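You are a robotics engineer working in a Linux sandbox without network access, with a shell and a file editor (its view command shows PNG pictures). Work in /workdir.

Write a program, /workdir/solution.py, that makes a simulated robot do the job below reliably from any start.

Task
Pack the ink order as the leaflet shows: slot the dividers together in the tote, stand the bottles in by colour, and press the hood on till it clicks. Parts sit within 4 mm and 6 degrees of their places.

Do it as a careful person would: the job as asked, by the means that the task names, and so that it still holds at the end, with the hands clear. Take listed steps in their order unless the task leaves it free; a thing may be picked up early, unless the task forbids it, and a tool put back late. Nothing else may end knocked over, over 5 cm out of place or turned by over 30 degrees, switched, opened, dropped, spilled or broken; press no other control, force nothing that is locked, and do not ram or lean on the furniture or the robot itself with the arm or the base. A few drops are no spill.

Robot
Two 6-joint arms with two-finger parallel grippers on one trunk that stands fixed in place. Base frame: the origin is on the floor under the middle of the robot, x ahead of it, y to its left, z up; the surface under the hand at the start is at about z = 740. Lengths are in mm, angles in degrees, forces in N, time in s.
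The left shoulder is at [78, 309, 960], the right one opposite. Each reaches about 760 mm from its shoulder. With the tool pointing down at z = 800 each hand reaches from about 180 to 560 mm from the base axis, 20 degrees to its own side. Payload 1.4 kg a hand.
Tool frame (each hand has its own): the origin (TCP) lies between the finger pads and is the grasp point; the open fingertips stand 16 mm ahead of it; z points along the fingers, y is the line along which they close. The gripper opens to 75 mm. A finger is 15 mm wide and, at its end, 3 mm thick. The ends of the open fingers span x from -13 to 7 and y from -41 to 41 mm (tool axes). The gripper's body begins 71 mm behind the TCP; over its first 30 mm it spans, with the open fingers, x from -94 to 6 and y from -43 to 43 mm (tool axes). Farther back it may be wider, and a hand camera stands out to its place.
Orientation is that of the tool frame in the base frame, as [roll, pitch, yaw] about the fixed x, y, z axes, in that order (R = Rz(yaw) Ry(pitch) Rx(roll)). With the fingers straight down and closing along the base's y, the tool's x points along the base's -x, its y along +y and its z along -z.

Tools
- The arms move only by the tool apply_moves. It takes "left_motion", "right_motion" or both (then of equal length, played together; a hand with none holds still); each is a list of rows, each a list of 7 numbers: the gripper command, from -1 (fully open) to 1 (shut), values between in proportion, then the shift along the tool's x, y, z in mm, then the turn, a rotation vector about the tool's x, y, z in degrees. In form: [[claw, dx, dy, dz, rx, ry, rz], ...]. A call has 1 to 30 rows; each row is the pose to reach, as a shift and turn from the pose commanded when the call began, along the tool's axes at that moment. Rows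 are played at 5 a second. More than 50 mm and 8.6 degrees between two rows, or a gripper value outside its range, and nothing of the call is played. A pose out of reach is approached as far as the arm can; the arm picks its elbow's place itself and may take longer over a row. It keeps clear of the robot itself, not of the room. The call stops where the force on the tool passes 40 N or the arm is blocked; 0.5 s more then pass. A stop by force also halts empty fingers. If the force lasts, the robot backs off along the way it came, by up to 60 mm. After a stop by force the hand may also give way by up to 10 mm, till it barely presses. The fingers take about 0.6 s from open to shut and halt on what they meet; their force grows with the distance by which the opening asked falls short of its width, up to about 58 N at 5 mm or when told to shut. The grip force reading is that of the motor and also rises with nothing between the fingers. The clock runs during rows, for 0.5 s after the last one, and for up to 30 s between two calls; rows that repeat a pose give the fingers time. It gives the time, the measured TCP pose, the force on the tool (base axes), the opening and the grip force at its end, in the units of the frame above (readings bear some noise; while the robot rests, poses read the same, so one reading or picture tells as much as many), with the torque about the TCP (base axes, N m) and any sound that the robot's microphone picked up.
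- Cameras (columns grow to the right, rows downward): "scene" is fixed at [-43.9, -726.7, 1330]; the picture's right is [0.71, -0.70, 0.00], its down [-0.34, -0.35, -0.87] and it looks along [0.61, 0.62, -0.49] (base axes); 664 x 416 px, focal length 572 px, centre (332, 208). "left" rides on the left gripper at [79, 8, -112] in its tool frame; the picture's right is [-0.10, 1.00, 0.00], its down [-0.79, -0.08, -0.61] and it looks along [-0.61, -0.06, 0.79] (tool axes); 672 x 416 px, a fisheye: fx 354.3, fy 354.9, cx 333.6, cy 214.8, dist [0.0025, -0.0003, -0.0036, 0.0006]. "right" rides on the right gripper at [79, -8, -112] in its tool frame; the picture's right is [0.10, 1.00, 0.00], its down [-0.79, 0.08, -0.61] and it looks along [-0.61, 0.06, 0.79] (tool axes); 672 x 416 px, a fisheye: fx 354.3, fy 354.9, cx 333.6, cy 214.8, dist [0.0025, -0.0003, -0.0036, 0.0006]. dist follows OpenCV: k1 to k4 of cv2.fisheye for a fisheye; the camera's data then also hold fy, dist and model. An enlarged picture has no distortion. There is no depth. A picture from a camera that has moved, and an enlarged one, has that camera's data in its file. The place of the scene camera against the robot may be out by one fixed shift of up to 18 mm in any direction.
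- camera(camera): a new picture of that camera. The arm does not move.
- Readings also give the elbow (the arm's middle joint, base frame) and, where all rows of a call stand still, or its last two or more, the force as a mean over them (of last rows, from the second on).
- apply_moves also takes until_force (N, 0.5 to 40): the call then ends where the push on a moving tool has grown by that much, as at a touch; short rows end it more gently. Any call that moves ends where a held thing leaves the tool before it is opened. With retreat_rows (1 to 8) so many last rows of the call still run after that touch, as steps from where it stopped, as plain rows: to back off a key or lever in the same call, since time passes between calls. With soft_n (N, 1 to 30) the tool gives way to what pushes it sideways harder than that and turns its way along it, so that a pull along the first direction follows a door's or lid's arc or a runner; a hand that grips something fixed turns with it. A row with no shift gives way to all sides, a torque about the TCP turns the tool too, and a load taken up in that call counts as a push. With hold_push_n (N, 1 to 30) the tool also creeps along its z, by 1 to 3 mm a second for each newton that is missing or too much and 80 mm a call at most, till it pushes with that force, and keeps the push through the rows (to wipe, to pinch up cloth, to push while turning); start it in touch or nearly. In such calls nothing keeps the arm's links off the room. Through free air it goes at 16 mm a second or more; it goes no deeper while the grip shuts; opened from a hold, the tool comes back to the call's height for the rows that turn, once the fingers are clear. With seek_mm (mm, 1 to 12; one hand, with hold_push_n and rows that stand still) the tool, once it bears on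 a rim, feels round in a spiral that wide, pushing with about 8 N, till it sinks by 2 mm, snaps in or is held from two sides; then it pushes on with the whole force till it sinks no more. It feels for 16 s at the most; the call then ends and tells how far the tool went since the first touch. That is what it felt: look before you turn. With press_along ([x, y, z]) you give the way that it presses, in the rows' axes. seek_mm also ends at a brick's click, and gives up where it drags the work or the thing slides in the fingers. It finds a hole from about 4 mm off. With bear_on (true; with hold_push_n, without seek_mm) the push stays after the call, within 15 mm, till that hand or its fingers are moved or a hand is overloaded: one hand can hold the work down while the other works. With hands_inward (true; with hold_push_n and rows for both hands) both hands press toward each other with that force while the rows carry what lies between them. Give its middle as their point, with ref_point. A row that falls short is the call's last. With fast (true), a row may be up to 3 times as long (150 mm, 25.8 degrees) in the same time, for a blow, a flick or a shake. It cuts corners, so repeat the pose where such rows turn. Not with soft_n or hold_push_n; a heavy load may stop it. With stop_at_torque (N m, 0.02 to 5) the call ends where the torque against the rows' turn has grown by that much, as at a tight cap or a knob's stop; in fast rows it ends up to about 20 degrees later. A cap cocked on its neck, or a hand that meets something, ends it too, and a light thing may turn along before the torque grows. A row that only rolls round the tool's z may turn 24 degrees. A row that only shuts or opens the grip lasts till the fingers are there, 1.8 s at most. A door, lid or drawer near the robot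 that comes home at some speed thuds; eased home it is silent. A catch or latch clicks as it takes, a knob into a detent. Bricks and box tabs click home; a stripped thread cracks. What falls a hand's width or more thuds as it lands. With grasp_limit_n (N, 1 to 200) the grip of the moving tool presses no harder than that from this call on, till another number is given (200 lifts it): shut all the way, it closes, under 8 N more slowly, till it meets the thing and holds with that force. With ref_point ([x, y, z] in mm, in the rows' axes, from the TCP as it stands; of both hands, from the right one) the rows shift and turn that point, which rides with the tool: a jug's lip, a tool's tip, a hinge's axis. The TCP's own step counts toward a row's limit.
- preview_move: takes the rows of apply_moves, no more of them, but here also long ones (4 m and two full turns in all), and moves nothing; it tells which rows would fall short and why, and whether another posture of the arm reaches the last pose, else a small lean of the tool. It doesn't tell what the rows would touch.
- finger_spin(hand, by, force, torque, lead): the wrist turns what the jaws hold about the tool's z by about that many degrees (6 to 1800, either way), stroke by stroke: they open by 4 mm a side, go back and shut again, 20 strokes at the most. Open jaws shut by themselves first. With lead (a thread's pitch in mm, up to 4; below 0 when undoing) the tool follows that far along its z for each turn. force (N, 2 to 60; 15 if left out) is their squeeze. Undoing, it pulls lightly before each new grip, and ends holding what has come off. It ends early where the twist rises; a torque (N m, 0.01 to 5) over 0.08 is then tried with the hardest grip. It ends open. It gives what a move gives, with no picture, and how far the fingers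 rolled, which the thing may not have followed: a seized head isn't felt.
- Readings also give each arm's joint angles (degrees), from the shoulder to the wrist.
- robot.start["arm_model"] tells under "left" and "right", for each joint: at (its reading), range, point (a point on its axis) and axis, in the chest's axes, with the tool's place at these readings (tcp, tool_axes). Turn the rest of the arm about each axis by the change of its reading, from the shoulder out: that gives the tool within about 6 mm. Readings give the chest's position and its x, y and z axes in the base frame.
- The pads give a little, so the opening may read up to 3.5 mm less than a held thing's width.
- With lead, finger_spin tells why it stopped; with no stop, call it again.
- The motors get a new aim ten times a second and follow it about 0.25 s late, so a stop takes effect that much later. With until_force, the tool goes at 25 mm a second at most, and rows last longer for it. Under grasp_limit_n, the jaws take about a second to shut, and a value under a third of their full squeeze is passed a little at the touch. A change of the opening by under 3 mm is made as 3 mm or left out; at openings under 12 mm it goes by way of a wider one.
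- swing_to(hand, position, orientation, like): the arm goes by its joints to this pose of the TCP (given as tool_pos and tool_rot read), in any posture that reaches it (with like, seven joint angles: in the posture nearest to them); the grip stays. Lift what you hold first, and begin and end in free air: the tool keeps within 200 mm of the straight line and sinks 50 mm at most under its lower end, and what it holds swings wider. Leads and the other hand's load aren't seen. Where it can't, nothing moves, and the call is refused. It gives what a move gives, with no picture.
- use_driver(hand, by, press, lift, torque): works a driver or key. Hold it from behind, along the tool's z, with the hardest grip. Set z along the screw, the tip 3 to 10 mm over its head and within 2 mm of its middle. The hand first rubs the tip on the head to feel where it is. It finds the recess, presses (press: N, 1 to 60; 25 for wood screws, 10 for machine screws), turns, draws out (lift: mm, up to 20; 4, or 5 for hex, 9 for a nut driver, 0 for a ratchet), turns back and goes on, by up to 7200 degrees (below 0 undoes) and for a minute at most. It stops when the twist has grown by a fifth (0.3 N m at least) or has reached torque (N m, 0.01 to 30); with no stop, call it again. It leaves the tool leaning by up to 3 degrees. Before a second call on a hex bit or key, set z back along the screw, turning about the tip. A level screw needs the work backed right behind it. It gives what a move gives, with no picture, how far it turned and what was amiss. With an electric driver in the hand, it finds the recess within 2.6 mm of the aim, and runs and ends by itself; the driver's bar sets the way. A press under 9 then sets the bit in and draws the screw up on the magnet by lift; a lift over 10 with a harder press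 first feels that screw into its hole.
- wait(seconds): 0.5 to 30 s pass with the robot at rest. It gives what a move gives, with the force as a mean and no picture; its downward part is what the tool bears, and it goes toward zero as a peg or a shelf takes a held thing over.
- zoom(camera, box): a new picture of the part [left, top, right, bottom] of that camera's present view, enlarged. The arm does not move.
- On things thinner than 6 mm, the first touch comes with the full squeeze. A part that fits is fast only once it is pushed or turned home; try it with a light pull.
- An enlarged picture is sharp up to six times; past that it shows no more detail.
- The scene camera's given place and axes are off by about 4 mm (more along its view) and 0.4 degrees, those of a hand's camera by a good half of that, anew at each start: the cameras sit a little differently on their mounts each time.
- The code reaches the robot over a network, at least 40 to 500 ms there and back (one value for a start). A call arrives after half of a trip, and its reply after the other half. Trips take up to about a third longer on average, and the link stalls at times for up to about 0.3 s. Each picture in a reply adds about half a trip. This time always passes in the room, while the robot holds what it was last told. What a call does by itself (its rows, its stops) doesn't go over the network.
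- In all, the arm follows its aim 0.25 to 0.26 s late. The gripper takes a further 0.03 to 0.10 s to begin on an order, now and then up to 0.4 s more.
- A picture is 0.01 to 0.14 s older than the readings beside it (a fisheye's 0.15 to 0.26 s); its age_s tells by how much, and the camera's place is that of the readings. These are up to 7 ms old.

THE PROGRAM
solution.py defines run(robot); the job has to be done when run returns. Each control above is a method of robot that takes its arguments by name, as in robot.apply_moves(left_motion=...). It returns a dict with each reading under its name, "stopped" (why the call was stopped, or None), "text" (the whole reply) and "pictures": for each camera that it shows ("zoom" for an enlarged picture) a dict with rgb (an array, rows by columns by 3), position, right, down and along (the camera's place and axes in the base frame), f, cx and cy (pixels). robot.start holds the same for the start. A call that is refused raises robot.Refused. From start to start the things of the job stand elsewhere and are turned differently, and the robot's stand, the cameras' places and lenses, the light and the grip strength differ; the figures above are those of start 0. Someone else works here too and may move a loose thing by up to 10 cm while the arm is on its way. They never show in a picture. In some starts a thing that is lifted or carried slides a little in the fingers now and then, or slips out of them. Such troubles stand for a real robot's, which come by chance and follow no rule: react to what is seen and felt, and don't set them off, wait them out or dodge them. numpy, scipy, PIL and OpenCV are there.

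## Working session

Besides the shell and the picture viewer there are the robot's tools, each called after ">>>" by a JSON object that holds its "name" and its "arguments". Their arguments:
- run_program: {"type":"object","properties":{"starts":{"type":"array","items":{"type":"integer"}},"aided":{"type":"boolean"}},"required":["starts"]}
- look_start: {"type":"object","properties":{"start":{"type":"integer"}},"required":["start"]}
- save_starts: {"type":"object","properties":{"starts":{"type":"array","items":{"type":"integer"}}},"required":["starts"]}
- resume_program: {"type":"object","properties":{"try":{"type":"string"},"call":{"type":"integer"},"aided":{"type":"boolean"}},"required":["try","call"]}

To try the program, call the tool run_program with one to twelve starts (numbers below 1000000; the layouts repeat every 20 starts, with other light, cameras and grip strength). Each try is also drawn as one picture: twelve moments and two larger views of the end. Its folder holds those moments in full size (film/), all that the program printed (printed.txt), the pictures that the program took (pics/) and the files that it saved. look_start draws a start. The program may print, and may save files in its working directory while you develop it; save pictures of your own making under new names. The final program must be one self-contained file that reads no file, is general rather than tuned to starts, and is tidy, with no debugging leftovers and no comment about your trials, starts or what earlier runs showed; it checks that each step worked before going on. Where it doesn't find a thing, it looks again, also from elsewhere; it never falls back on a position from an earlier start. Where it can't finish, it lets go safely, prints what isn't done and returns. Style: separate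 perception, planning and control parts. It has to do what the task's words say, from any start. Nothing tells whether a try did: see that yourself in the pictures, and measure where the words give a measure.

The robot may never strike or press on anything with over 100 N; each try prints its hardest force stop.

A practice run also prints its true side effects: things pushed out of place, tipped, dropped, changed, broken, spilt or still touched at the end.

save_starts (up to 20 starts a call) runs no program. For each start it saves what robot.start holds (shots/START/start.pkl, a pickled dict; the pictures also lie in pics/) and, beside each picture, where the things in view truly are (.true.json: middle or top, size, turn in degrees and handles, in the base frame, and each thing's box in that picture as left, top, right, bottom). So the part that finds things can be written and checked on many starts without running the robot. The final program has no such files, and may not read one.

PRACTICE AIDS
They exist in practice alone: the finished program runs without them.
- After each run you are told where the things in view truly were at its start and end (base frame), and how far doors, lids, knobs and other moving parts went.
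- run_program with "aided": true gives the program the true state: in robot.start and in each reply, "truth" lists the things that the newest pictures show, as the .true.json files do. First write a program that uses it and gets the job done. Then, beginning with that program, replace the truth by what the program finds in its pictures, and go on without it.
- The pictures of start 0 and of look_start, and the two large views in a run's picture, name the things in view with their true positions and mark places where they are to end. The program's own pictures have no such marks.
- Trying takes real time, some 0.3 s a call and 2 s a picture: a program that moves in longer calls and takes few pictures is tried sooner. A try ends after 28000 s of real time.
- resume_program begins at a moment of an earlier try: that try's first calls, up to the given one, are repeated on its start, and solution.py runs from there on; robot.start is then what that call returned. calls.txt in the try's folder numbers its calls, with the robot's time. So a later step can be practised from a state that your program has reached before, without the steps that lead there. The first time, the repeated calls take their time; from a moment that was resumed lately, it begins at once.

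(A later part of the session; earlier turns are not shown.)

View /workdir/tmp/m.png

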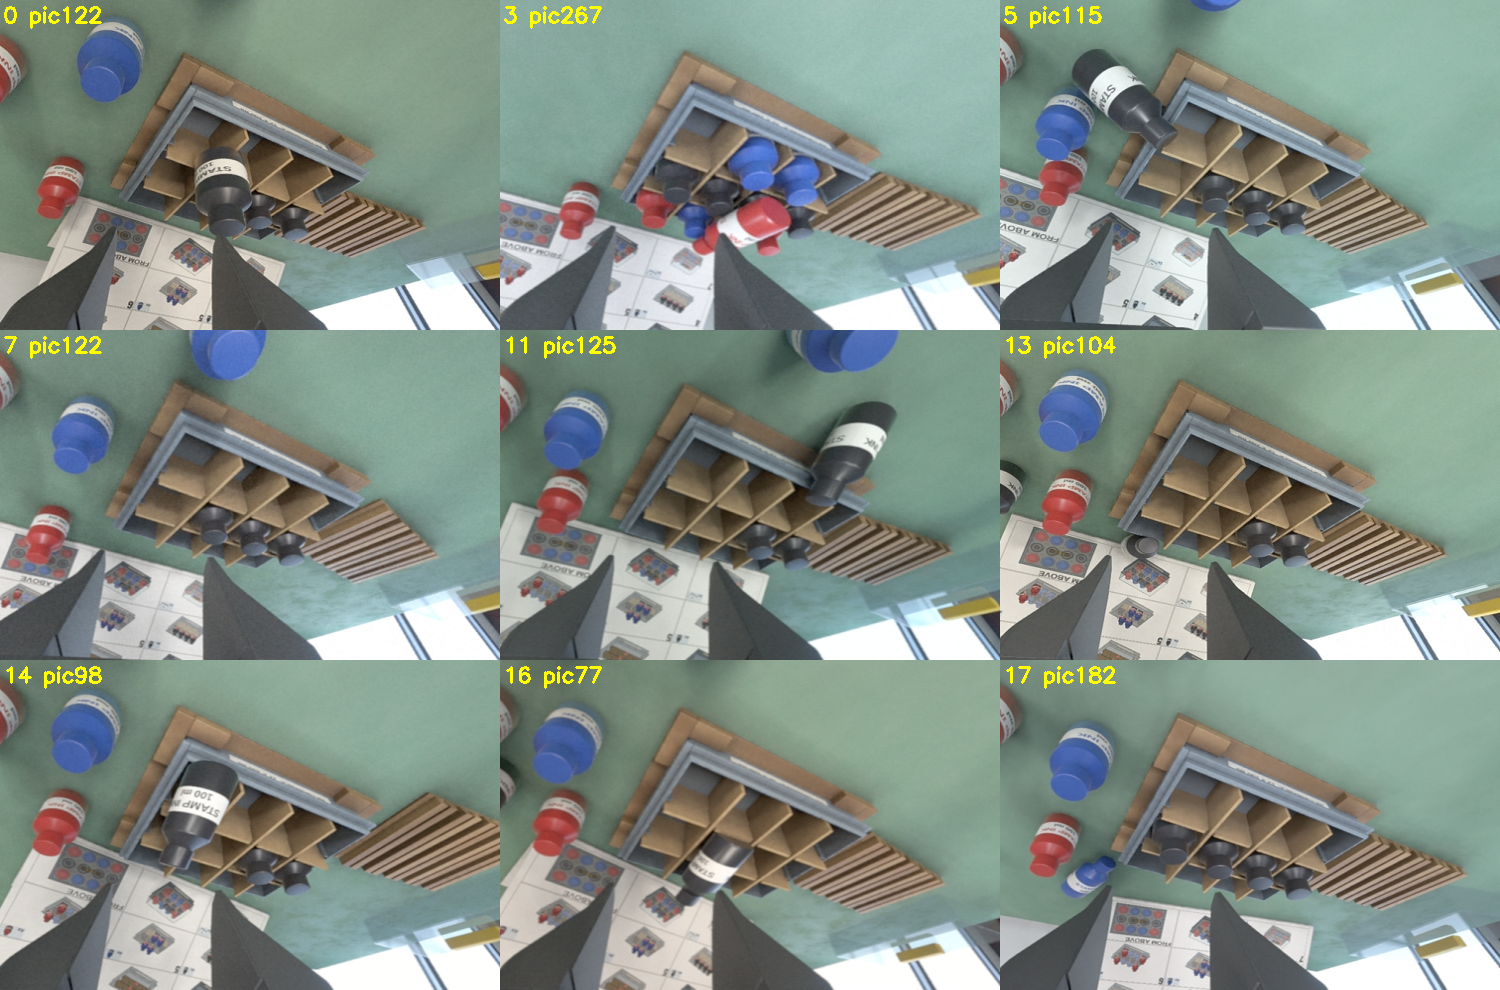

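```bash
cd /workdir && cat dev/inject3.py && cat dev/rp.py && cat dev/trace.py | head -80 && cat tmp/l2.py
```

```text
# ---- dev: leave bottles propped against the tote, or let them fall over it ----
_INJ = dict(rng=None, plan={}, count={})
@_wrap(Job, "move_bottle")
def _(old, self, plan):
    hand, b = plan.hand, plan.thing
    if _INJ["rng"] is None:
        rng = _INJ["rng"] = np.random.default_rng(int(abs(hand.robot.start["left_tool_pos"][0] * 977 + hand.robot.start["right_wrist_force"][0] * 1e4)) % 100000)
        kinds = list(rng.permutation(["lean", "lean", "top"]))
        _INJ["plan"] = {c: (int(rng.integers(1, 5)), k) for c, k in zip(BOTTLES, kinds)}
    rng = _INJ["rng"]
    n = _INJ["count"][b.colour] = _INJ["count"].get(b.colour, 0) + 1
    when, kind = _INJ["plan"].get(b.colour, (99, None))
    if n < when or is_lying(b.frame) or b.holder is not None or hand is not self.right:
        return old(self, plan)
    del _INJ["plan"][b.colour]
    self.take_bottle(plan)
    self.rise(hand, BOTTLE_HEIGHT + 15, hand.load.place[:3, 3])
    for _ in range(400):
        if kind == "top":
            goal = self.tote.frame @ upright([rng.uniform(-70, 70), rng.uniform(-105, 60), rng.uniform(118, 135)], yaw_of(b.frame) + rng.uniform(-20, 20))
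        else:
            d = rng.uniform(52, 88); side = rng.choice(3, p=[.6, .3, .1])
            spot, to = [([rng.uniform(-75, 70), -102.5 - d], 90), ([-77.5 - d, rng.uniform(-90, 60)], 0), ([77.5 + d, rng.uniform(-100, -40)], 180)][side]
            h = np.radians(to + rng.uniform(-25, 25)); foot = apply(self.tote.frame, [*spot, 15])
            goal = turned_about(upright(foot, rng.uniform(-90, 90)), foot, 35 * np.cross(UP, [np.cos(h), np.sin(h), 0]))
        tool = goal @ inverse(b.place); up = shifted(tool, 60 * UP if kind == "lean" else 0 * UP)
        if min(hand.joints_for([tool, up])[1]) > 3 and hand_clearance([tool, up], 50, obstacles(self.scene, b)).min() > 8 and clearance([goal], surface_points(b.hull), obstacles(self.scene, b))[0] > 0.5:
            break
    else:
        kind = "nowhere"; tool = up = hand.frame
    _p("!! inject", b.name, kind, _f((inverse(self.tote.frame) @ goal)[:3, 3], 0)); _print("inject", b.name, kind)
    self.travel(hand, up, b.place[:3, 3])
    if kind == "lean": hand.follow(straight_path(hand, tool, step=5), touching=True)
    hand.load = None; b.move_to(b.frame); hand.set_opening(50)
    self.rise(hand, 70)
    raise Slipped(b)
@_wrap(Scene, "find_propped")
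def _(old, self, *a):
    r = old(self, *a); _p("  propped", r and (_f(r.middle, 0), _f(r.frame[:3, 2], 2))); return r
@_wrap(Job, "steps")
def _(old, self):
    return old(self)[:-1]
ATTEMPTS = 6
import sys;sys.path.insert(0,'/workdir/dev')
from dl import *
class _R: pass
_C={}
def _load(run):
    if run not in _C:
        d='/workdir/runs/'+run
        _C[run]=pickle.load(open(d+'/snap.pkl','rb'))+(sorted(glob.glob(d+'/pics/*_zoom.png'),key=lambda f:int(f.split('/')[-1].split('_')[0])),)
    return _C[run]
def picture(run,pic):
    f=_load(run)[3][pic-1];p=json.load(open(f[:-4]+'.json'));p['rgb']=cv2.imread(f)[:,:,::-1];return View(p)
def replay(run,pic,job=None):
    """job, scene, hand, view as they were when that picture was taken (things kept if job is given)"""
    snaps,start,pics,_=_load(run);side,s=snaps[pic];new=job is None
    if new:
        r=_R();r.start={**start,'pictures':pics};job=Job(r)
    sc=job.scene;c=sc.calibration;c.state,c.doubt,c.last=s['state'].copy(),s['doubt'].copy(),dict(s['last'])
    for k,h in s['hands'].items(): vars(sc.hands[k]).update(h)
    for name,colour,place,kind,di in s['things'] if new else ():
        t=sc.dividers[di] if di is not None else sc.rack if name=='rack' else sc.hood if name=='hood' else new_bottle(colour,place)
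        t.place=place;t.holder={None:None,'tote':sc.tote,'rack':sc.rack,**sc.hands}[kind];sc.add(t)
        if kind in sc.hands: sc.hands[kind].load=t
    return job,sc,sc.hands[side],picture(run,pic)
def show(sc): return ' '.join(b.name[:3]+'~'*int(is_lying(b.frame))+str(np.round(b.middle[:2]).astype(int)) for b in sc.bottles())


# ---------------- development layer ----------------
import time as _time, traceback as _tb, pickle as _pk
np.set_printoptions(precision=1, suppress=True, linewidth=200)
_S = dict(view=None, n=0, pic=0, t=0, truth=None, calls=0)
_LOG = open("log.txt", "w")
def _p(*a):
    print(*a, file=_LOG, flush=True)
def _f(v, d=1):
    return "[" + " ".join(f"{x:.{d}f}" for x in np.ravel(v)) + "]"
def _pz(T):
    return _f(np.r_[T[:3, 3], turn_of(T)])
def _overlay(view, placed, tag):
    im = view.rgb[:, :, ::-1]
    if _S.get("oview") is not view:
        _S["oview"], _S["oim"] = view, np.clip(255 * (im / np.percentile(im, 98)) ** 0.8, 0, 255).astype(np.uint8).copy()
        cv2.putText(_S["oim"], str(_S["pic"]), (3, 18), 0, .6, (0, 255, 255), 1, cv2.LINE_AA)
    im = _S["oim"]
    e = EdgeSet(view, placed, 0, 1.5, 4.0); sup = e.support(e.moved(placed[0][1]))
    for p, q in zip(e.pixels, sup):
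        cv2.circle(im, tuple(int(round(x)) for x in p * 8), 9, (0, 255, 0) if q > .25 else (0, 0, 255), -1, cv2.LINE_AA, 3)
    cv2.imwrite(f"o{_S['pic']:03d}.jpg", im, [cv2.IMWRITE_JPEG_QUALITY, 88])
def _wrap(owner, name):
    def deco(fn):
        old = owner[name] if isinstance(owner, dict) else getattr(owner, name)
        new = lambda *a, **k: fn(old, *a, **k)
        if isinstance(owner, dict): owner[name] = new
        else: setattr(owner, name, new)
    return deco
_EV = []
_NAMES = {id(HOOD): "hood", id(HANDLE): "handle", **{id(b): "div" for b in DIVIDERS.values()}, **{id(b): "bottle" for b in BOTTLES.values()}}
@_wrap(globals(), "find_body")
def _(old, view, body, expected, spread, others=(), *a, **k):
    t = _time.process_time(); fit = old(view, body, expected, spread, others, *a, **k)
    _p(f"      fit {_NAMES.get(id(body), 'tote' if body.radius > 150 else 'rack')} s{fit.support:.2f} n{fit.points} d{_f(offset(expected, fit.frame))} {_time.process_time() - t:.1f}s")
    _overlay(view, [(body, fit.frame), *others], "")
    return fit
@_wrap(Hand, "look")
def _(old, self, *a, **k):
    view = old(self, *a, **k); _S["pic"] += 1; _S["calls"] += 1
    _EV.append(("look", self.side, _S["t"], self.joints))
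    _p(f"    look {self.side} pic{_S['pic']} f{view.focal[0]:.0f}")
    return view
@_wrap(Hand, "_take")
def _(old, self, reply):
    old(self, reply); _S["t"] = reply.get("t", 0); _S["calls"] += reply is not _S.get('last'); _S['last'] = reply
@_wrap(Hand, "_play")
def _(old, self, aims, **k):
    before = self.joints; stopped = old(self, aims, **k)
    _EV.append(("play", self.side, _S["t"], before, np.array(aims), self.joints, self.reply[self.side + "_joint angles"], self.force, stopped, self.load and self.load.name))
    snd = [l for l in self.reply["text"].split("\n") if any(w in l.lower() for w in ("sound", "heard", "reach", "click", "thud"))]
    _p(f"    play {self.side} c{_S['calls']} t{_S['t']:.0f} n{len(aims)} dq{_f(self.joints - before, 2)} lag{_f(aims[-1] - self.joints, 2)} b{self.joints[2] - self.linkage.zero[2]:.0f} z{self.frame[2, 3] - TABLE:.1f} F{_f(self.force, 0)} w{self.opening:.1f}", stopped or "", *snd)
    return stopped
@_wrap(Hand, "step")
def _(old, self, change, *a, **k):
    before = self.joints; r = old(self, change, *a, **k)
    _EV.append(("step", self.side, change, self.joints - before, a, k, self.joints[2] - self.linkage.zero[2], self.load and self.load.name))
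    _p(f"   step want{_f(change, 2)} got{_f(self.joints - before, 2)}")
    return r
@_wrap(Job, "enter")
def _(old, self, hand, locate, gate):
    def show():
        t = self.tote.frame @ gate.goal @ pose(gate.key); rider = hand.load.place @ pose(gate.key)
        e = offset(t, hand.tool_at(hand.lowered(hand.joints, rider, t[2, 3])) @ rider); e[2] = (hand.frame @ rider)[2, 3] - t[2, 3]
        _p(f"  gate{_f(gate.key, 0)} land{_f(e)}")
    def loc():
        r = locate(); show(); return r
    show(); r = old(self, hand, loc, gate); _p("  enter", r)
    return r
@_wrap(Job, "feel_through")
def _(old, self, hand, locate, gate):
    r = old(self, hand, locate, gate); _p("  feel", r, _f(offset(self.tote.frame @ gate.goal @ pose(gate.key), hand.load.frame @ pose(gate.key)))); return r
@_wrap(Job, "seated")
def _(old, self, frame, seat):
    r = old(self, frame, seat); _p("  seated", r, _f(offset(self.tote.frame @ seat, frame))); return r
@_wrap(Hand, "push")
def _(old, self, joints, force):
    r = old(self, joints, force); _p(f"  push {force} tip{_f(apply(inverse(self.calibration.tote()) @ self.frame, FINGERTIP))} F{_f(self.force)} dq{_f(self.joints - joints)}"); return r
@_wrap(Job, "watch")
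import glob,cv2,numpy as np,sys,re
ims=[]
for s in sys.argv[2:]:
    d=f'runs/{sys.argv[1]}_start{s}';log=open(d+'/log.txt').read()
    files=sorted(glob.glob(d+'/pics/*_zoom.png'),key=lambda f:int(f.split('/')[-1].split('_')[0]))
    i=log.rindex('!! inject');i=log.index('== inspect_cells',i);n=int(re.search(r'pic(\d+)',log[i:]).group(1))
    im=cv2.imread(files[n-1]);im=np.clip(255*(im/np.percentile(im,98))**0.7,0,255).astype(np.uint8);H,W=im.shape[:2]
    im=cv2.resize(im[int(.3*H):int(.95*H),int(.25*W):],(500,330),interpolation=cv2.INTER_AREA);cv2.putText(im,f'{s} pic{n}',(3,22),0,.7,(0,255,255),2);ims.append(im)
while len(ims)%3: ims.append(ims[0]*0)
cv2.imwrite('tmp/m.png',np.vstack([np.hstack(ims[i:i+3]) for i in range(0,len(ims),3)]))
```

```bash
cd /workdir && sed -n 80,200p dev/trace.py; grep -n -E "^(==|!!|Setback|  propped|  packed|  bottles|  merit)" runs/053_start3/log.txt | cut -c1-220 | sed -n 1,140p
```

```text
@_wrap(Job, "watch")
def _(old, self, watcher, thing, *a, **k):
    r = old(self, watcher, thing, *a, **k)
    if thing is self.scene.hood: _p("  hood", _f(offset(self.tote.frame @ HOOD_SEAT, thing.frame)), "in hand", _pz(thing.place))
    return r
@_wrap(Job, "steer")
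def _(old, self, hand, locate, goal, *a, **k):
    r = old(self, hand, locate, goal, *a, **k)
    _p(f"  steer {r} left{_f(offset(hand.frame, goal()))}")
    return r
def _plan(r):
    return f"{r.thing.name} {r.hand.side} g{r.grip[0, 3]:.0f} lean{angle_between(r.grip[:3, 2], -UP):.0f} cost{r.cost:.0f} from{_f(r.source[:2, 3], 0)} to{_f(r.goal[:3, 3], 0)} tilt{angle_between(r.goal[:3, 2], UP):.0f}" if r.hand else "none"
@_wrap(globals(), "plan_divider")
def _(old, *a, **k):
    r = old(*a, **k); _p(" plan", _plan(r)); return r
@_wrap(globals(), "plan_bottle")
def _(old, *a, **k):
    r = old(*a, **k); _p(" plan", _plan(r)); return r
for _n in ("plan_raising", "plan_clearing", "plan_hood", "plan_centring"):
    @_wrap(globals(), _n)
    def _(old, *a, **k):
        r = old(*a, **k); _p(" plan", old.__name__, _plan(r)); return r
@_wrap(Scene, "find_packed")
def _(old, self, *a, **k):
    r = old(self, *a, **k); _p("  packed", *[b.name[:3] + _f(b.place[:3, 3] - min(CELLS[b.colour], key=lambda c: np.linalg.norm(c - b.place[:3, 3]))) for b in self.bottles() if b.holder is self.tote]); return r
_print = print
def print(*a, **k):
    if "file" not in k: _p("!!", *a, f"call {_S['calls']} t {_S['t']:.0f}")
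    _print(*a, **k)
@_wrap(Scene, "find_bottles")
def _(old, self, *a, **k):
    r = old(self, *a, **k); _p("  bottles", *[b.name[:3] + "~" * int(is_lying(b.frame)) + _f(b.middle[:2], 0) for b in self.bottles() if b.holder is None], len(self.bottles())); return r
def _step(name):
    @_wrap(Job, name)
    def _(old, self, *a, **k):
        a0 = a; a = [x.thing if isinstance(x, Transfer) else x for x in a]
        _p(f"== {name}", *[getattr(x, "name", x) for x in a if isinstance(x, (int, str, Thing))], f"call {_S['calls']} t {_S['t']:.0f}")
        r = old(self, *a0, **k)
        for x in a:
            if isinstance(x, Thing): _p(f"== {name} done: {x.name} in tote frame", _pz(inverse(self.tote.frame) @ x.frame), "base", _f(x.frame[:3, 3]))
        return r
for _n in ("survey", "take_divider", "set_divider", "take_bottle", "set_bottle", "set_down", "bear_down", "press_hood", "inspect_cells", "survey_bottles", "let_go", "right_up", "take_hood", "set_hood"):
    _step(_n)
_run = run
def run(robot):
    try:
        _run(robot)
    except Exception:
        _p(_tb.format_exc()); print(_tb.format_exc()[-600:])
    _pk.dump(_EV, open("ev.pkl", "wb"))
    print("calls", _S["calls"], "t", _S["t"], "cpu", round(_time.process_time()))
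_SNAP = {}
def _snap(sc):
    c = sc.calibration
    def kind(h): return None if h is None else "tote" if h is sc.tote else "rack" if h is sc.rack else h.side
    return dict(state=c.state.copy(), doubt=c.doubt.copy(), last=dict(c.last),
        hands={k: dict(read=h.read, joints=h.joints, mount=h.mount, opening=h.opening) for k, h in sc.hands.items()},
        things=[(t.name, t.colour, t.place, kind(t.holder), sc.dividers.index(t) if t in sc.dividers else None) for t in sc.things if t is not sc.tote])
@_wrap(Scene, "__init__")
def _(old, self, *a):
    old(self, *a); _S["scene"] = self
@_wrap(Hand, "look")
def _(old, self, *a, **k):
    v = old(self, *a, **k); _SNAP[_S["pic"]] = (self.side, _snap(_S["scene"])); return v
_run2 = run
def run(robot):
    _run2(robot)
    _pk.dump((_SNAP, {k: v for k, v in robot.start.items() if k != "pictures"}, {k: {a: (b[:1, :1] * 0 + np.zeros_like(b) if a == "rgb" else b) for a, b in v.items()} for k, v in robot.start["pictures"].items()}), open("snap.pkl", "wb"))
_TRUTH = {}
@_wrap(Hand, "_call")
def _(old, self, control, **k):
    r = old(self, control, **k)
    if r.get("truth"): _TRUTH[_S["pic"] + ("zoom" in r["pictures"]), "zoom" in r["pictures"]] = r["truth"]
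    return r
@_wrap(Job, "set_bottle")
def _(old, self, hand):
    b = hand.load; r = old(self, hand); _p("  stands", b.name[:3], b.corrections, _f(nearest_cell(b.place)[:2], 0), _f(b.place[:3, 3] - nearest_cell(b.place))); return r
_run3 = run
def run(robot):
    _run3(robot)
    if _TRUTH: _pk.dump(_TRUTH, open("truth.pkl", "wb"))
1:== survey call 1 t 0
10:== survey_bottles call 3 t 6
26:  bottles blu[352 -143] blu[561 -485] blu[525 -236] bla[432 -306] bla[512 -389] red[417 -416] bla[371 -227] red[501 -307] bla[652 -299] red[647 -403] blu[322 -373] 11
43:  bottles blu[352 -143] bla[371 -227] blu[322 -373] blu[557 -485] bla[648 -299] blu[522 -237] bla[509 -389] red[498 -307] bla[430 -307] red[643 -404] red[665 -199] red[415 -416] 12
67:== take_divider long divider call 15 t 40
89:== take_divider done: long divider in tote frame [-8.7 333.1 39.8 -0.1 1.9 2.9] base [512.0 280.0 779.8]
90:== set_divider long divider call 26 t 63
123:== set_divider done: long divider in tote frame [24.4 -0.1 23.7 -0.4 -0.1 -90.0] base [551.2 -56.0 763.7]
135:== take_divider long divider call 40 t 88
157:== take_divider done: long divider in tote frame [-13.7 292.6 33.9 1.1 2.5 2.9] base [511.8 236.6 773.9]
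158:== set_divider long divider call 51 t 111
196:== set_divider done: long divider in tote frame [-24.5 0.0 7.5 0.4 -0.2 -89.9] base [502.2 -56.0 747.5]
209:== take_divider short divider call 68 t 146
231:== take_divider done: short divider in tote frame [-12.1 254.9 35.3 1.5 2.7 3.0] base [513.5 198.9 775.3]
232:== set_divider short divider call 79 t 169
271:== set_divider done: short divider in tote frame [-0.9 -50.0 38.9 0.2 -0.0 0.1] base [526.1 -107.3 778.9]
283:== take_divider short divider call 95 t 195
301:== take_divider done: short divider in tote frame [-13.9 220.9 39.4 0.6 0.2 3.7] base [512.1 163.5 779.4]
302:== set_divider short divider call 104 t 214
335:== set_divider done: short divider in tote frame [0.8 -0.2 8.4 -0.1 -0.2 -0.1] base [527.6 -57.4 748.4]
347:== take_divider short divider call 118 t 238
369:== take_divider done: short divider in tote frame [-12.5 185.6 39.0 0.5 0.3 4.0] base [513.7 128.2 779.0]
370:== set_divider short divider call 129 t 257
403:== set_divider done: short divider in tote frame [0.4 49.8 8.0 -0.2 -0.1 -0.0] base [527.2 -7.5 748.0]
414:== let_go call 143 t 279
416:== survey_bottles call 144 t 286
433:  bottles red[665 -199] blu[523 -239] blu[351 -144] blu[558 -487] bla[510 -391] bla[430 -308] red[415 -418] bla[370 -229] red[499 -309] bla[650 -302] blu[320 -374] red[643 -406] 12
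435:== take_bottle black bottle call 146 t 291
445:== take_bottle done: black bottle in tote frame [-99.1 -253.0 -1.8 0.0 -0.0 -0.3] base [429.4 -310.3 738.2]
447:!! inject black bottle lean [43 -179 15]
452:!! Setback with the black bottles: the black bottle slipped out of the fingers. call 156 t 316
453:== let_go call 156 t 316
454:== survey_bottles call 156 t 316
469:  bottles red[665 -199] red[643 -406] blu[521 -242] blu[350 -144] blu[555 -487] bla[508 -391] bla[368 -228] red[497 -309] red[413 -417] bla[648 -302] blu[318 -374] 11
484:  bottles blu[350 -144] bla[368 -228] blu[318 -374] blu[520 -243] bla[645 -303] blu[553 -487] bla[506 -391] red[496 -309] red[663 -202] red[640 -407] red[412 -417] 11
508:  bottles blu[350 -144] red[663 -202] red[640 -407] bla[509 -391] bla[369 -229] blu[521 -244] blu[556 -488] blu[319 -377] red[498 -310] red[414 -420] bla[650 -301] 11
537:  bottles blu[319 -377] bla[650 -301] blu[521 -243] bla[508 -392] blu[556 -488] red[414 -417] bla[368 -228] red[497 -309] blu[350 -144] red[643 -408] red[665 -203] bla~[532 -201] 12
556:  bottles bla[650 -301] blu[521 -243] bla[508 -392] blu[556 -488] red[643 -408] red[665 -203] bla~[532 -201] blu[351 -143] blu[320 -373] bla[370 -228] red[416 -417] red[499 -308] 12
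575:  bottles bla~[532 -201] blu[351 -143] bla[370 -228] bla[511 -396] blu[561 -493] blu[521 -249] red[498 -315] red[666 -206] red[415 -423] bla[652 -305] red[648 -411] blu[321 -381] 12
591:  bottles bla[511 -396] blu[561 -493] red[415 -423] red[648 -411] blu[321 -381] bla[369 -228] blu[521 -242] blu[351 -143] bla[648 -303] red[498 -309] red[665 -202] bla~[532 -200] 12
592:== inspect_cells call 170 t 359
596:  packed
598:== take_bottle black bottle call 172 t 365
608:== take_bottle done: black bottle in tote frame [-164.4 -173.0 -1.1 -0.0 0.0 9.8] base [363.3 -230.7 738.9]
690:== set_bottle call 186 t 394
738:== take_bottle black bottle call 199 t 413
752:== take_bottle done: black bottle in tote frame [-22.5 -334.7 -3.7 -0.0 -0.0 -10.2] base [505.8 -391.6 736.3]
854:== set_bottle call 217 t 456
910:== take_bottle black bottle call 232 t 484
920:== take_bottle done: black bottle in tote frame [117.2 -250.9 -1.2 -0.0 -0.0 -0.2] base [645.0 -307.6 738.8]
982:== set_bottle call 244 t 515
1031:== take_bottle black bottle call 257 t 542
1053:== take_bottle done: black bottle in tote frame [55.4 -143.3 17.5 17.7 -88.5 -20.0] base [582.3 -201.0 757.5]
1055:== set_down call 269 t 567
1066:== take_bottle black bottle call 274 t 583
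1076:== take_bottle done: black bottle in tote frame [-159.4 -199.7 -1.7 -0.0 0.0 9.9] base [367.8 -257.5 738.3]
1198:== set_bottle call 292 t 628
1245:== inspect_cells call 305 t 650
1253:  packed bla[1.3 0.8 0.2] bla[0.2 1.2 0.1] bla[0.4 0.6 0.2] bla[-0.1 -0.0 0.1]
1254:== let_go call 307 t 654
1255:== survey_bottles call 307 t 654
1268:  bottles red[648 -411] red[665 -202] blu[556 -487] blu[351 -143] blu[522 -242] red[413 -417] red[498 -308] blu[318 -373] 12
1270:== take_bottle blue bottle call 309 t 660
1288:== take_bottle done: blue bottle in tote frame [-170.4 -79.0 -2.3 0.0 0.0 29.8] base [357.6 -135.5 737.7]
1390:== set_bottle call 329 t 698
1454:== take_bottle blue bottle call 346 t 724
1476:== take_bottle done: blue bottle in tote frame [52.2 28.1 8.0 0.0 0.0 29.9] base [579.8 -27.9 748.0]
1478:== set_bottle call 358 t 739
1502:== take_bottle blue bottle call 365 t 747
1516:== take_bottle done: blue bottle in tote frame [25.7 -433.2 -1.5 -0.0 0.0 -20.2] base [554.6 -489.3 738.5]
1578:== set_bottle call 379 t 778
1642:== take_bottle blue bottle call 396 t 805
1652:== take_bottle done: blue bottle in tote frame [-213.3 -318.2 -2.1 -0.0 -0.0 -20.2] base [315.3 -374.9 737.9]
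1654:!! inject blue bottle lean [-146 -85 15]
1659:!! Setback with the blue bottles: the blue bottle slipped out of the fingers. call 406 t 832
1660:== let_go call 406 t 832
1661:== survey_bottles call 406 t 832
1673:  bottles red[648 -411] red[665 -202] blu[522 -241] red[413 -417] red[498 -308] 11
1685:  bottles red[413 -417] blu[520 -242] red[496 -308] red[663 -202] red[640 -406] 11
1695:  bottles red[663 -202] blu[520 -243] red[412 -419] red[497 -309] red[641 -407] 11
1709:  bottles blu[521 -242] red[413 -416] red[498 -308] red[642 -407] red[664 -202] 11
1722:  bottles blu[521 -242] red[642 -407] red[664 -202] red[416 -417] red[500 -308] 11
1733:  bottles blu[523 -241] red[499 -307] red[415 -416] red[645 -404] red[665 -200] 11
1750:  bottles red[415 -416] red[645 -404] blu[520 -243] red[496 -309] red[663 -203] 11
1751:== inspect_cells call 420 t 875
1767:  packed bla[0.7 0.6 0.2] bla[-0.3 0.6 -0.0] bla[0.5 0.5 0.1] bla[-0.4 -0.0 0.0] blu[0.9 0.4 0.2] blu[-0.4 1.1 0.1]
1783:  packed bla[0.5 0.8 0.2] bla[-0.3 1.5 0.0] bla[1.0 1.1 0.2] bla[-0.3 -0.1 0.2] blu[0.7 1.5 0.2] blu[-1.0 0.7 -0.1]
1799:  packed bla[-0.4 -0.2 0.0] bla[-0.6 1.1 0.2] bla[-0.3 1.0 0.1] bla[-0.4 0.2 0.1] blu[0.4 0.8 0.3] blu[-1.1 1.0 0.1]
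1801:== survey_bottles call 427 t 897
1811:  bottles red[415 -416] red[645 -404] blu[520 -243] red[496 -309] red[663 -203] 11
1838:  bottles red[415 -416] red[645 -404] blu[520 -243] red[496 -309] red[663 -203] bla~[781 -237] 12
1852:  bottles red[415 -416] red[645 -404] red[496 -309] blu[518 -240] red[658 -199] bla~[784 -201] 12
1857:  bottles red[415 -416] red[645 -404] red[496 -309] blu[518 -240] red[658 -199] 11
1867:  bottles red[415 -416] red[645 -404] red[496 -309] blu[518 -240] red[661 -204] 11
1880:  bottles red[415 -416] red[645 -404] red[496 -309] blu[518 -240] red[661 -204] 11
1900:  bottles red[415 -416] red[645 -404] red[661 -204] blu[520 -246] red[497 -313] 11
1941:  propped ('[420 -155 795]', '[0.49 -0.21 0.85]')
1979:  propped ('[420 -154 794]', '[0.48 -0.21 0.85]')
1982:== take_bottle blue bottle call 446 t 963
1996:== take_bottle done: blue bottle in tote frame [-128.3 -88.5 6.9 6.7 31.4 -23.3] base [398.1 -144.5 746.9]
1998:== set_down call 454 t 988
2021:== take_bottle blue bottle call 459 t 1004
2031:== take_bottle done: blue bottle in tote frame [-8.4 -186.5 0.1 -0.0 -0.0 -0.2] base [518.2 -242.2 740.1]
2153:== set_bottle call 478 t 1043
2185:== take_bottle blue bottle call 487 t 1060
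2196:== take_bottle done: blue bottle in tote frame [-164.7 306.8 -3.2 0.0 0.0 -10.2] base [360.6 250.8 736.8]
2258:== set_bottle call 500 t 1093
2305:== inspect_cells call 513 t 1115
2318:  packed bla[1.3 0.6 0.2] bla[-0.2 1.6 0.1] bla[1.0 0.6 0.2] bla[0.3 0.0 -0.0] blu[1.5 0.6 0.3] blu[-0.4 0.9 -0.1] blu[-0.4 -0.2 0.4] blu[-0.2 0.1 0.4]
2319:== let_go call 516 t 1126
2320:== survey_bottles call 516 t 1126
2329:  bottles red[645 -404] red[661 -204] red[411 -417] red[496 -308] 12
2331:== take_bottle red bottle call 518 t 1131
2345:== take_bottle done: red bottle in tote frame [-106.7 -366.8 -1.6 -0.0 -0.0 -20.2] base [420.6 -422.8 738.4]
2447:== set_bottle call 536 t 1175
2487:== take_bottle red bottle call 547 t 1200
2497:== take_bottle done: red bottle in tote frame [-33.8 -252.5 -4.1 -0.0 -0.0 -0.2] base [493.1 -308.4 735.9]
2579:== set_bottle call 561 t 1232
2643:== take_bottle red bottle call 578 t 1263
2661:== take_bottle done: red bottle in tote frame [112.2 -352.3 -1.2 -0.0 -0.0 -10.2] base [639.2 -408.1 738.8]
2663:!! inject red bottle top [-36 15 118]
2667:!! Setback with the red bottles: the red bottle slipped out of the fingers. call 591 t 1291
2668:== let_go call 591 t 1291
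2669:== survey_bottles call 591 t 1291
2677:  bottles red[661 -204] 11
2691:  bottles red[661 -202] 11
2699:  bottles red[661 -202] 11
2714:  bottles red[662 -202] 11
2721:  bottles red[662 -202] 11
2728:  bottles red[663 -200] 11
2742:  bottles red[661 -203] 11
2743:== inspect_cells call 605 t 1336
2762:  packed bla[-0.8 -1.0 -0.2] bla[1.1 -3.1 -0.0] bla[-0.1 -0.9 0.0] blu[0.2 -0.4 -0.2] blu[-0.4 0.9 -0.1] blu[-0.3 -0.6 0.3] blu[-0.2 -0.2 0.1] red[-2.2 -0.9 -0.8] red[1.4 -0.2 0.7]
2784:  packed bla[-0.9 0.9 -0.1] bla[0.9 -2.3 0.1] bla[0.7 -0.0 0.1] blu[0.4 1.5 0.1] blu[-0.3 0.3 0.3] blu[0.1 0.8 0.2] red[-0.7 -0.8 -0.5] red[1.0 0.5 0.3] bla[-51.0 2.0 -0.8]
2808:  packed bla[-0.3 -1.7 -0.1] bla[-0.2 0.5 0.0] blu[0.0 -0.2 0.0] blu[-0.8 -0.4 -0.1] blu[-1.1 -0.0 0.1] red[-0.7 -0.8 -0.5] red[1.4 -0.1 0.2] bla[-48.7 0.1 0.5] red[49.9 -1.9 -1.5]
2810:== take_bottle red bottle call 611 t 1354
2824:== take_bottle done: red bottle in tote frame [-0.1 73.1 6.1 -0.0 0.0 29.9] base [525.2 16.5 746.1]
2906:== set_bottle call 627 t 1408
2955:!! Setback with the red bottles: no way was found to put a red bottle in. call 640 t 1442
2956:== let_go call 640 t 1442
```

```bash
cd /workdir && cat dev/dl.py dev/sub.py; grep -n "def lying" -A10 src/*.py; grep -n "BOTTLE_CORE\|BOTTLE_FLANKS\|BOTTLE_TOP =\|DIVIDER_TOP =" src/20_models.py; grep -n "def plan_raising" -A48 src/50_planning.py; grep -n "def plan_bottle" -A32 src/50_planning.py
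```

```text
import glob,json,pickle,sys,time
for _f in sorted(glob.glob('/workdir/src/[0-9]*.py')):
    exec(compile(open(_f).read(),_f,'exec'),globals())
np.set_printoptions(precision=2,suppress=True,linewidth=170)
def load(run,i):
    f=glob.glob(f'/workdir/runs/{run}*/pics/{i:03d}_*.png')[0]
    p=json.load(open(f[:-4]+'.json'));p['rgb']=cv2.imread(f)[:,:,::-1]
    return View(p)
def draw(view,placed,idx=(0,),s=1,gain=None):
    im=view.rgb[:,:,::-1]
    im=np.clip(255*(im/np.percentile(im,98))**0.8,0,255).astype(np.uint8)
    im=cv2.resize(im,None,fx=s,fy=s,interpolation=cv2.INTER_CUBIC)
    for i in idx:
        e=EdgeSet(view,placed,i,1.5,3.0); sup=e.support(e.moved(placed[i][1]))
        for p,q in zip(e.pixels,sup):
            cv2.circle(im,tuple(int(round(x)) for x in ((p+.5)*s-.5)*8),int(8*(1 if s==1 else 1.3)),(0,255,0) if q>.25 else (0,0,255),-1,cv2.LINE_AA,3)
    return im
def tile(ims,cols,out='/workdir/tmp/a.png',scale=1):
    H=max(i.shape[0] for i in ims);W=max(i.shape[1] for i in ims)
    ims=[np.pad(i,((0,H-i.shape[0]),(0,W-i.shape[1]),(0,0))) for i in ims]
    while len(ims)%cols: ims.append(ims[0]*0)
    im=np.vstack([np.hstack(ims[i:i+cols]) for i in range(0,len(ims),cols)])
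    if scale!=1: im=cv2.resize(im,None,fx=scale,fy=scale,interpolation=cv2.INTER_AREA)
    cv2.imwrite(out,im)
def mount(side):
    s=1 if side=='left' else -1
    return pose([79,8*s,-112],nearest_rotation([[-.1*s,1,0],[-.79,-.08*s,-.61],[-.61,-.06*s,.79]]))
def label(im,t):
    cv2.putText(im,t,(3,18),0,.55,(0,255,255),1,cv2.LINE_AA);return im
def calibrate(make,P,fixed,groups,iters=6,verbose=True):
    """groups: list of [views, frame, others]; refines P and frames"""
    keys=[k for k in P if k not in fixed]
    for it in range(iters):
        B=make(**P);Bs=[make(**{**P,k:P[k]+.001}) for k in keys]
        n=len(keys)+6*len(groups);H=np.eye(n)*1e-2;g=np.zeros(n)
        for gi,(vs,T,oth) in enumerate(groups):
            eye=inverse(T)[:3,3];O=B.outline(eye,2.0001)[0]
            if isinstance(B,RoundBody):
                from scipy.spatial import cKDTree
                dO=[]
                for b in Bs:
                    o=b.outline(eye,2.0001)[0];d=o[cKDTree(o).query(O)[1]]-O;d[np.linalg.norm(d,axis=1)>.01]=0;dO.append(d*1000)
            else:
                corners=lambda b:np.vstack([s.corners for s in b.solids]);C=corners(B);E=[];o=0
                for s in B.solids:
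                    for e in s.edges: E.append([o+np.argmin(np.abs(s.corners-p).sum(1)) for p in e])
                    o+=len(s.corners)
                E=np.array(E);A=C[E[:,0]];D=C[E[:,1]]-A;dC=[(corners(b)-C)*1000 for b in Bs]
            for v in vs:
                e=EdgeSet(v,[(B,T),*oth],0,3.5 if it<iters/2 else 1.2,2.0001)
                if len(e.points)<10: continue
                gaps,w=e.pull(T,1.5 if it<iters/3 else .6 if it<iters*2/3 else .25);now=e.moved(T);p0=e.points.copy()
                if isinstance(B,RoundBody):
                    j=cKDTree(O).query(p0)[1];dP=[d[j] for d in dO]
                else:
                    lam=np.clip(((p0[:,None]-A)*D).sum(2)/(D*D).sum(1),0,1);d=np.linalg.norm(A+lam[...,None]*D-p0[:,None],axis=2);j=d.argmin(1);l=lam[np.arange(len(j)),j][:,None]
                    dP=[(1-l)*d[E[j,0]]+l*d[E[j,1]] for d in dC]
                J=np.zeros((n,len(gaps)))
                for ki in range(len(keys)):
                    e.points=p0+.01*dP[ki];J[ki]=(e.moved(T)-now)/.01
                e.points=p0
                J[len(keys)+6*gi:len(keys)+6*gi+6]=np.array([e.moved(nudge(T,.01*x))-now for x in np.eye(6)])/.01
                H+=(J*w)@J.T;g+=J@(w*gaps)
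        x=np.linalg.solve(H+np.diag([.5]*len(keys)+[0]*6*len(groups)),g)
        for k,d in zip(keys,x): P[k]+=d
        for i,G in enumerate(groups): G[1]=nudge(G[1],x[len(keys)+6*i:len(keys)+6*i+6])
        if verbose and it>=iters-2: print({k:round(float(v),2) for k,v in P.items()})
    return P
def multi(view,body,T,spread,oth=(),n=12,reach=10,seed=0):
    rng=np.random.default_rng(seed)
    fs=[fit_body(view,body,T,spread,oth,reach,start=nudge(T,rng.normal(size=6)*np.array(spread)*(.7 if i else 0))) for i in range(n)]
    return max(fs,key=lambda f:f.support*min(1,f.points/max(g.points for g in fs)*1.3))
def survey(s):
    """views and replies of the survey: list of (side, view, reply, commanded)"""
    d=glob.glob(f'/workdir/runs/00[78]_start{s}')[0]
    fs=sorted(glob.glob(d+'/pics/*_zoom.png'));log=pickle.load(open(d+'/log.pkl','rb'));out=[];last={}
    for side,G,r in log:
        if side+'_tool_pos' in r: last[side]=r
        else:
            f=fs.pop(0);p=json.load(open(f[:-4]+'.json'));p['rgb']=cv2.imread(f)[:,:,::-1]
            out.append((side,View(p),last[side],G))
    return out
def start_of(s): return pickle.load(open(f'/workdir/shots/{s}/start.pkl','rb'))
def bgr(v): return np.ascontiguousarray(v.rgb[:,:,::-1]).astype(np.uint8)
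def rp(r,side): return pose(r[side+'_tool_pos'],Rotation.from_euler('xyz',r[side+'_tool_rot'],degrees=True).as_matrix())
def plot(series,w=900,h=170,marks=True):
    """series: list of panels; a panel is (title,[(x,y),...])"""
    ims=[];cols=[(0,0,220),(0,150,0),(220,0,0),(0,150,200),(180,0,180),(90,90,90)]
    for title,cs in series:
        im=np.full((h,w,3),255,np.uint8);X=np.concatenate([np.asarray(c[0],float) for c in cs]);Y=np.concatenate([np.asarray(c[1],float) for c in cs])
        f=lambda x,y:np.c_[45+(np.asarray(x)-X.min())/(np.ptp(X)+1e-9)*(w-55),h-14-(np.asarray(y)-Y.min())/(np.ptp(Y)+1e-9)*(h-28)].astype(np.int32)
        for y in np.linspace(Y.min(),Y.max(),5):
            p=f([X.min(),X.max()],[y,y]);cv2.line(im,tuple(p[0]),tuple(p[1]),(225,225,225));cv2.putText(im,'%.2f'%y,(0,p[0,1]+4),0,.38,(0,0,0))
        for c,col in zip(cs,cols*9):
            p=f(*c[:2])
            if len(c)<3: cv2.polylines(im,[p],False,col,1,cv2.LINE_AA)
            if marks:
                for q in p: cv2.circle(im,tuple(q),2,col,-1)
        cv2.putText(im,f'{title}  x {X.min():.1f}..{X.max():.1f}',(50,11),0,.42,(0,0,0));ims.append(im)
    return np.vstack(ims)
def sub(p,*pairs):
    p='/workdir/'+p;s=open(p).read()
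    for a,b in pairs:
        assert a in s,(p,a)
        assert s.count(a)==1,('multiple',p,a)
        s=s.replace(a,b)
    open(p,'w').write(s)
src/10_geometry.py:41:def lying(position, heading, slope=0.0):
src/10_geometry.py-42-    """A frame with its x axis up and its z axis level, along a heading, or raised from there by a slope."""
src/10_geometry.py-43-    return pose(position, turn([0, 0, heading + 180]) @ turn([0, slope - 90, 0]))
src/10_geometry.py-44-
src/10_geometry.py-45-
src/10_geometry.py-46-def yaw_of(frame):
src/10_geometry.py-47-    return np.degrees(np.arctan2(frame[1, 0], frame[0, 0]))
src/10_geometry.py-48-
src/10_geometry.py-49-
src/10_geometry.py-50-def inverse(frame):
src/10_geometry.py-51-    return pose(-frame[:3, :3].T @ frame[:3, 3], frame[:3, :3].T)
--
src/50_planning.py:235:def lying_end(bottle, middle, heading, slope=0.0, cost=0.0):
src/50_planning.py-236-    options = [(lying(middle, heading, slope) @ upright(-BOTTLE_HULL.middle, side + roll), cost + 0.01 * roll ** 2)
src/50_planning.py-237-               for side in (0, 180) for roll in range(-36, 37, 12)]
src/50_planning.py-238-    return End(bottle, options, middle[2] + 40)
src/50_planning.py-239-
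src/50_planning.py-240-
src/50_planning.py-241-CAP_GRIPS = [(pose(CAP_CENTRE + 3 * UP, tool_rotation(0, lean)), 0.025 * (lean - 20) ** 2)
src/50_planning.py-242-             for lean in np.arange(10, 61, 2.5)]
src/50_planning.py-243-SIDE_GRIPS = [(pose(CAP_CENTRE, tool_rotation(0, lean)) @ pose([0, 0, -7]), 0.1 * abs(lean - 60))
src/50_planning.py-244-              for lean in (*range(-65, -34, 5), *range(35, 126, 5))]
src/50_planning.py-245-BODY_GRIPS = [(pose([0, 0, z], tool_rotation(0, lean)) @ pose([0, 0, -6]), 40 + 0.2 * abs(lean - 110) + abs(z - 36))
14:DIVIDER_TOP = TOTE_FLOOR + DIVIDER_HEIGHT
139:BOTTLE_TOP = np.array([(r * np.cos(a), r * np.sin(a), z) for a in np.arange(8) * np.pi / 4
141:BOTTLE_CORE = np.array([(0, 0, z) for z in (20, 45, 70)])
142:BOTTLE_FLANKS = np.array([(0, s * y, z) for s in (-1, 0, 1)
269:def plan_raising(scene, bottle):
270-    """A lying bottle is gripped across its cap and stood up, or first laid down where that can be done."""
271-    axis = bottle.frame[:3, 2]
272-    source = lying_end(bottle, bottle.middle, np.degrees(np.arctan2(axis[1], axis[0])), 90 - angle_between(axis, UP))
273-    goals = [replace(standing_end(None, spot, range(-180, 180, 15)), thing=bottle)
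274-             for spot in free_spots(scene, BOTTLE_RADIUS + 28, bottle)]
275-    spots = sorted(free_spots(scene, BOTTLE_HEIGHT / 2 + 25, bottle),
276-                   key=lambda spot: np.linalg.norm(spot - bottle.middle))
277-    stops = [lying_end(bottle, spot + BOTTLE_RADIUS * UP, way, cost=3 * rank)
278-             for rank, spot in enumerate(spots[:14]) for way in range(-90, 91, 45)]
279-    return plan_route(scene, [source], stops, goals, (SIDE_GRIPS, NARROW_OPENING), (BODY_GRIPS, WIDE_OPENING))
280-
281-
282-def plan_clearing(scene, bottle):
283-    """Take the nearest standing bottle that can be moved away from one that cannot be got at."""
284-    def distance(position):
285-        return np.linalg.norm(position[:2] - apply(bottle.frame, CAP_CENTRE)[:2])
286-
287-    near = sorted((other for other in scene.bottles() if other.holder is None and other is not bottle
288-                   and not is_lying(other.frame) and distance(other.middle) < 170), key=lambda b: distance(b.middle))
289-    goals = [standing_end(None, spot) for spot in free_spots(scene, BOTTLE_RADIUS + 28) if distance(spot) > 190]
290-    sources = [standing_end(other, other.frame[:3, 3]) for other in near]
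291-    table = plan_transfers(scene, BOTTLE_HANDS, sources, goals, CAP_GRIPS, BOTTLE_OPENING)
292-    return next((plan for plan in map(cheapest, table) if plan.hand), Transfer())
293-
294-
295-def plan_hood(scene):
296-    """The hood is gripped across its handle, by fingers that lean along it."""
297-    grips = [(pose([x, 0, HOOD_SIZE[2] + 18], tool_rotation(0, lean)), 0.4 * abs(x) + 0.5 * abs(lean - 15))
298-             for x in (0, -10, -18) for lean in np.arange(5, 76, 2.5)]
299-    source = End(scene.hood, alike(scene.hood.frame, (0, 180)), scene.hood.frame[2, 3] + 30)
300-    goal = End(scene.hood, alike(scene.tote.frame @ HOOD_SEAT, (0, 180)), TABLE + TOTE_FLOOR + BOTTLE_HEIGHT + 14)
301-    return cheapest(*plan_transfers(scene, {"left": 0, "right": 8}, [source], [goal], grips, HOOD_OPENING))
302-
303-
304-def plan_press(scene, hands, point, others=()):
305-    """One of the hands, and its pose with the shut fingertips on a point."""
306-    grips = [(pose(rotation=tool_rotation(0, lean)) @ pose(-FINGERTIP), abs(lean - 10.0))
307-             for lean in np.arange(5, 51, 2.5)]
308-    end = End(None, alike(pose(point + 10 * UP), np.arange(-60, 61, 5)), point[2] + 25, others)
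309-    best = cheapest(*plan_transfers(scene, {hand.side: 0 for hand in hands}, [end], [end], grips, 0))
310-    if best.hand is None:
311-        raise Failure("no hand can press there")
312-    return best.hand, shifted(best.goal @ best.grip, -10 * UP)
313-
314-
315-def plan_hood_press(scene, force):
316-    """A hand on each end of the hood: on its middle line, or as much nearer as it takes to bring a force to bear."""
317-    for x in (0, -18, -35, -50):
249:def plan_bottle(scene, bottles, cells):
250-    """The next move of a standing bottle, toward the cell that is hardest to reach."""
251-    if not (bottles and cells):
252-        return Transfer()
253-    sources = [standing_end(bottle, bottle.frame[:3, 3]) for bottle in bottles]
254-    goals = [standing_end(None, apply(scene.tote.frame, cell)) for cell in cells]
255-    for goal in goals:
256-        goal.thing = next((bottle for bottle in bottles if bottle.holder is scene.tote), None)
257-    table = plan_transfers(scene, BOTTLE_HANDS, sources, goals, CAP_GRIPS, BOTTLE_OPENING)
258-    hardest = np.argmax([cheapest(column).cost for column in zip(*table)])
259-    stops = [standing_end(None, spot) for spot in free_spots(scene, BOTTLE_RADIUS + 28)]
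260-    return plan_route(scene, sources, stops, [goals[hardest]], (CAP_GRIPS, BOTTLE_OPENING))
261-
262-
263-def plan_centring(scene, bottle):
264-    """A grip on a bottle that stays in its cell."""
265-    end = standing_end(bottle, bottle.frame[:3, 3])
266-    return cheapest(*plan_transfers(scene, BOTTLE_HANDS, [end], [end], CAP_GRIPS, BOTTLE_OPENING))
267-
268-
269-def plan_raising(scene, bottle):
270-    """A lying bottle is gripped across its cap and stood up, or first laid down where that can be done."""
271-    axis = bottle.frame[:3, 2]
272-    source = lying_end(bottle, bottle.middle, np.degrees(np.arctan2(axis[1], axis[0])), 90 - angle_between(axis, UP))
273-    goals = [replace(standing_end(None, spot, range(-180, 180, 15)), thing=bottle)
274-             for spot in free_spots(scene, BOTTLE_RADIUS + 28, bottle)]
275-    spots = sorted(free_spots(scene, BOTTLE_HEIGHT / 2 + 25, bottle),
276-                   key=lambda spot: np.linalg.norm(spot - bottle.middle))
277-    stops = [lying_end(bottle, spot + BOTTLE_RADIUS * UP, way, cost=3 * rank)
278-             for rank, spot in enumerate(spots[:14]) for way in range(-90, 91, 45)]
279-    return plan_route(scene, [source], stops, goals, (SIDE_GRIPS, NARROW_OPENING), (BODY_GRIPS, WIDE_OPENING))
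280-
281-
```

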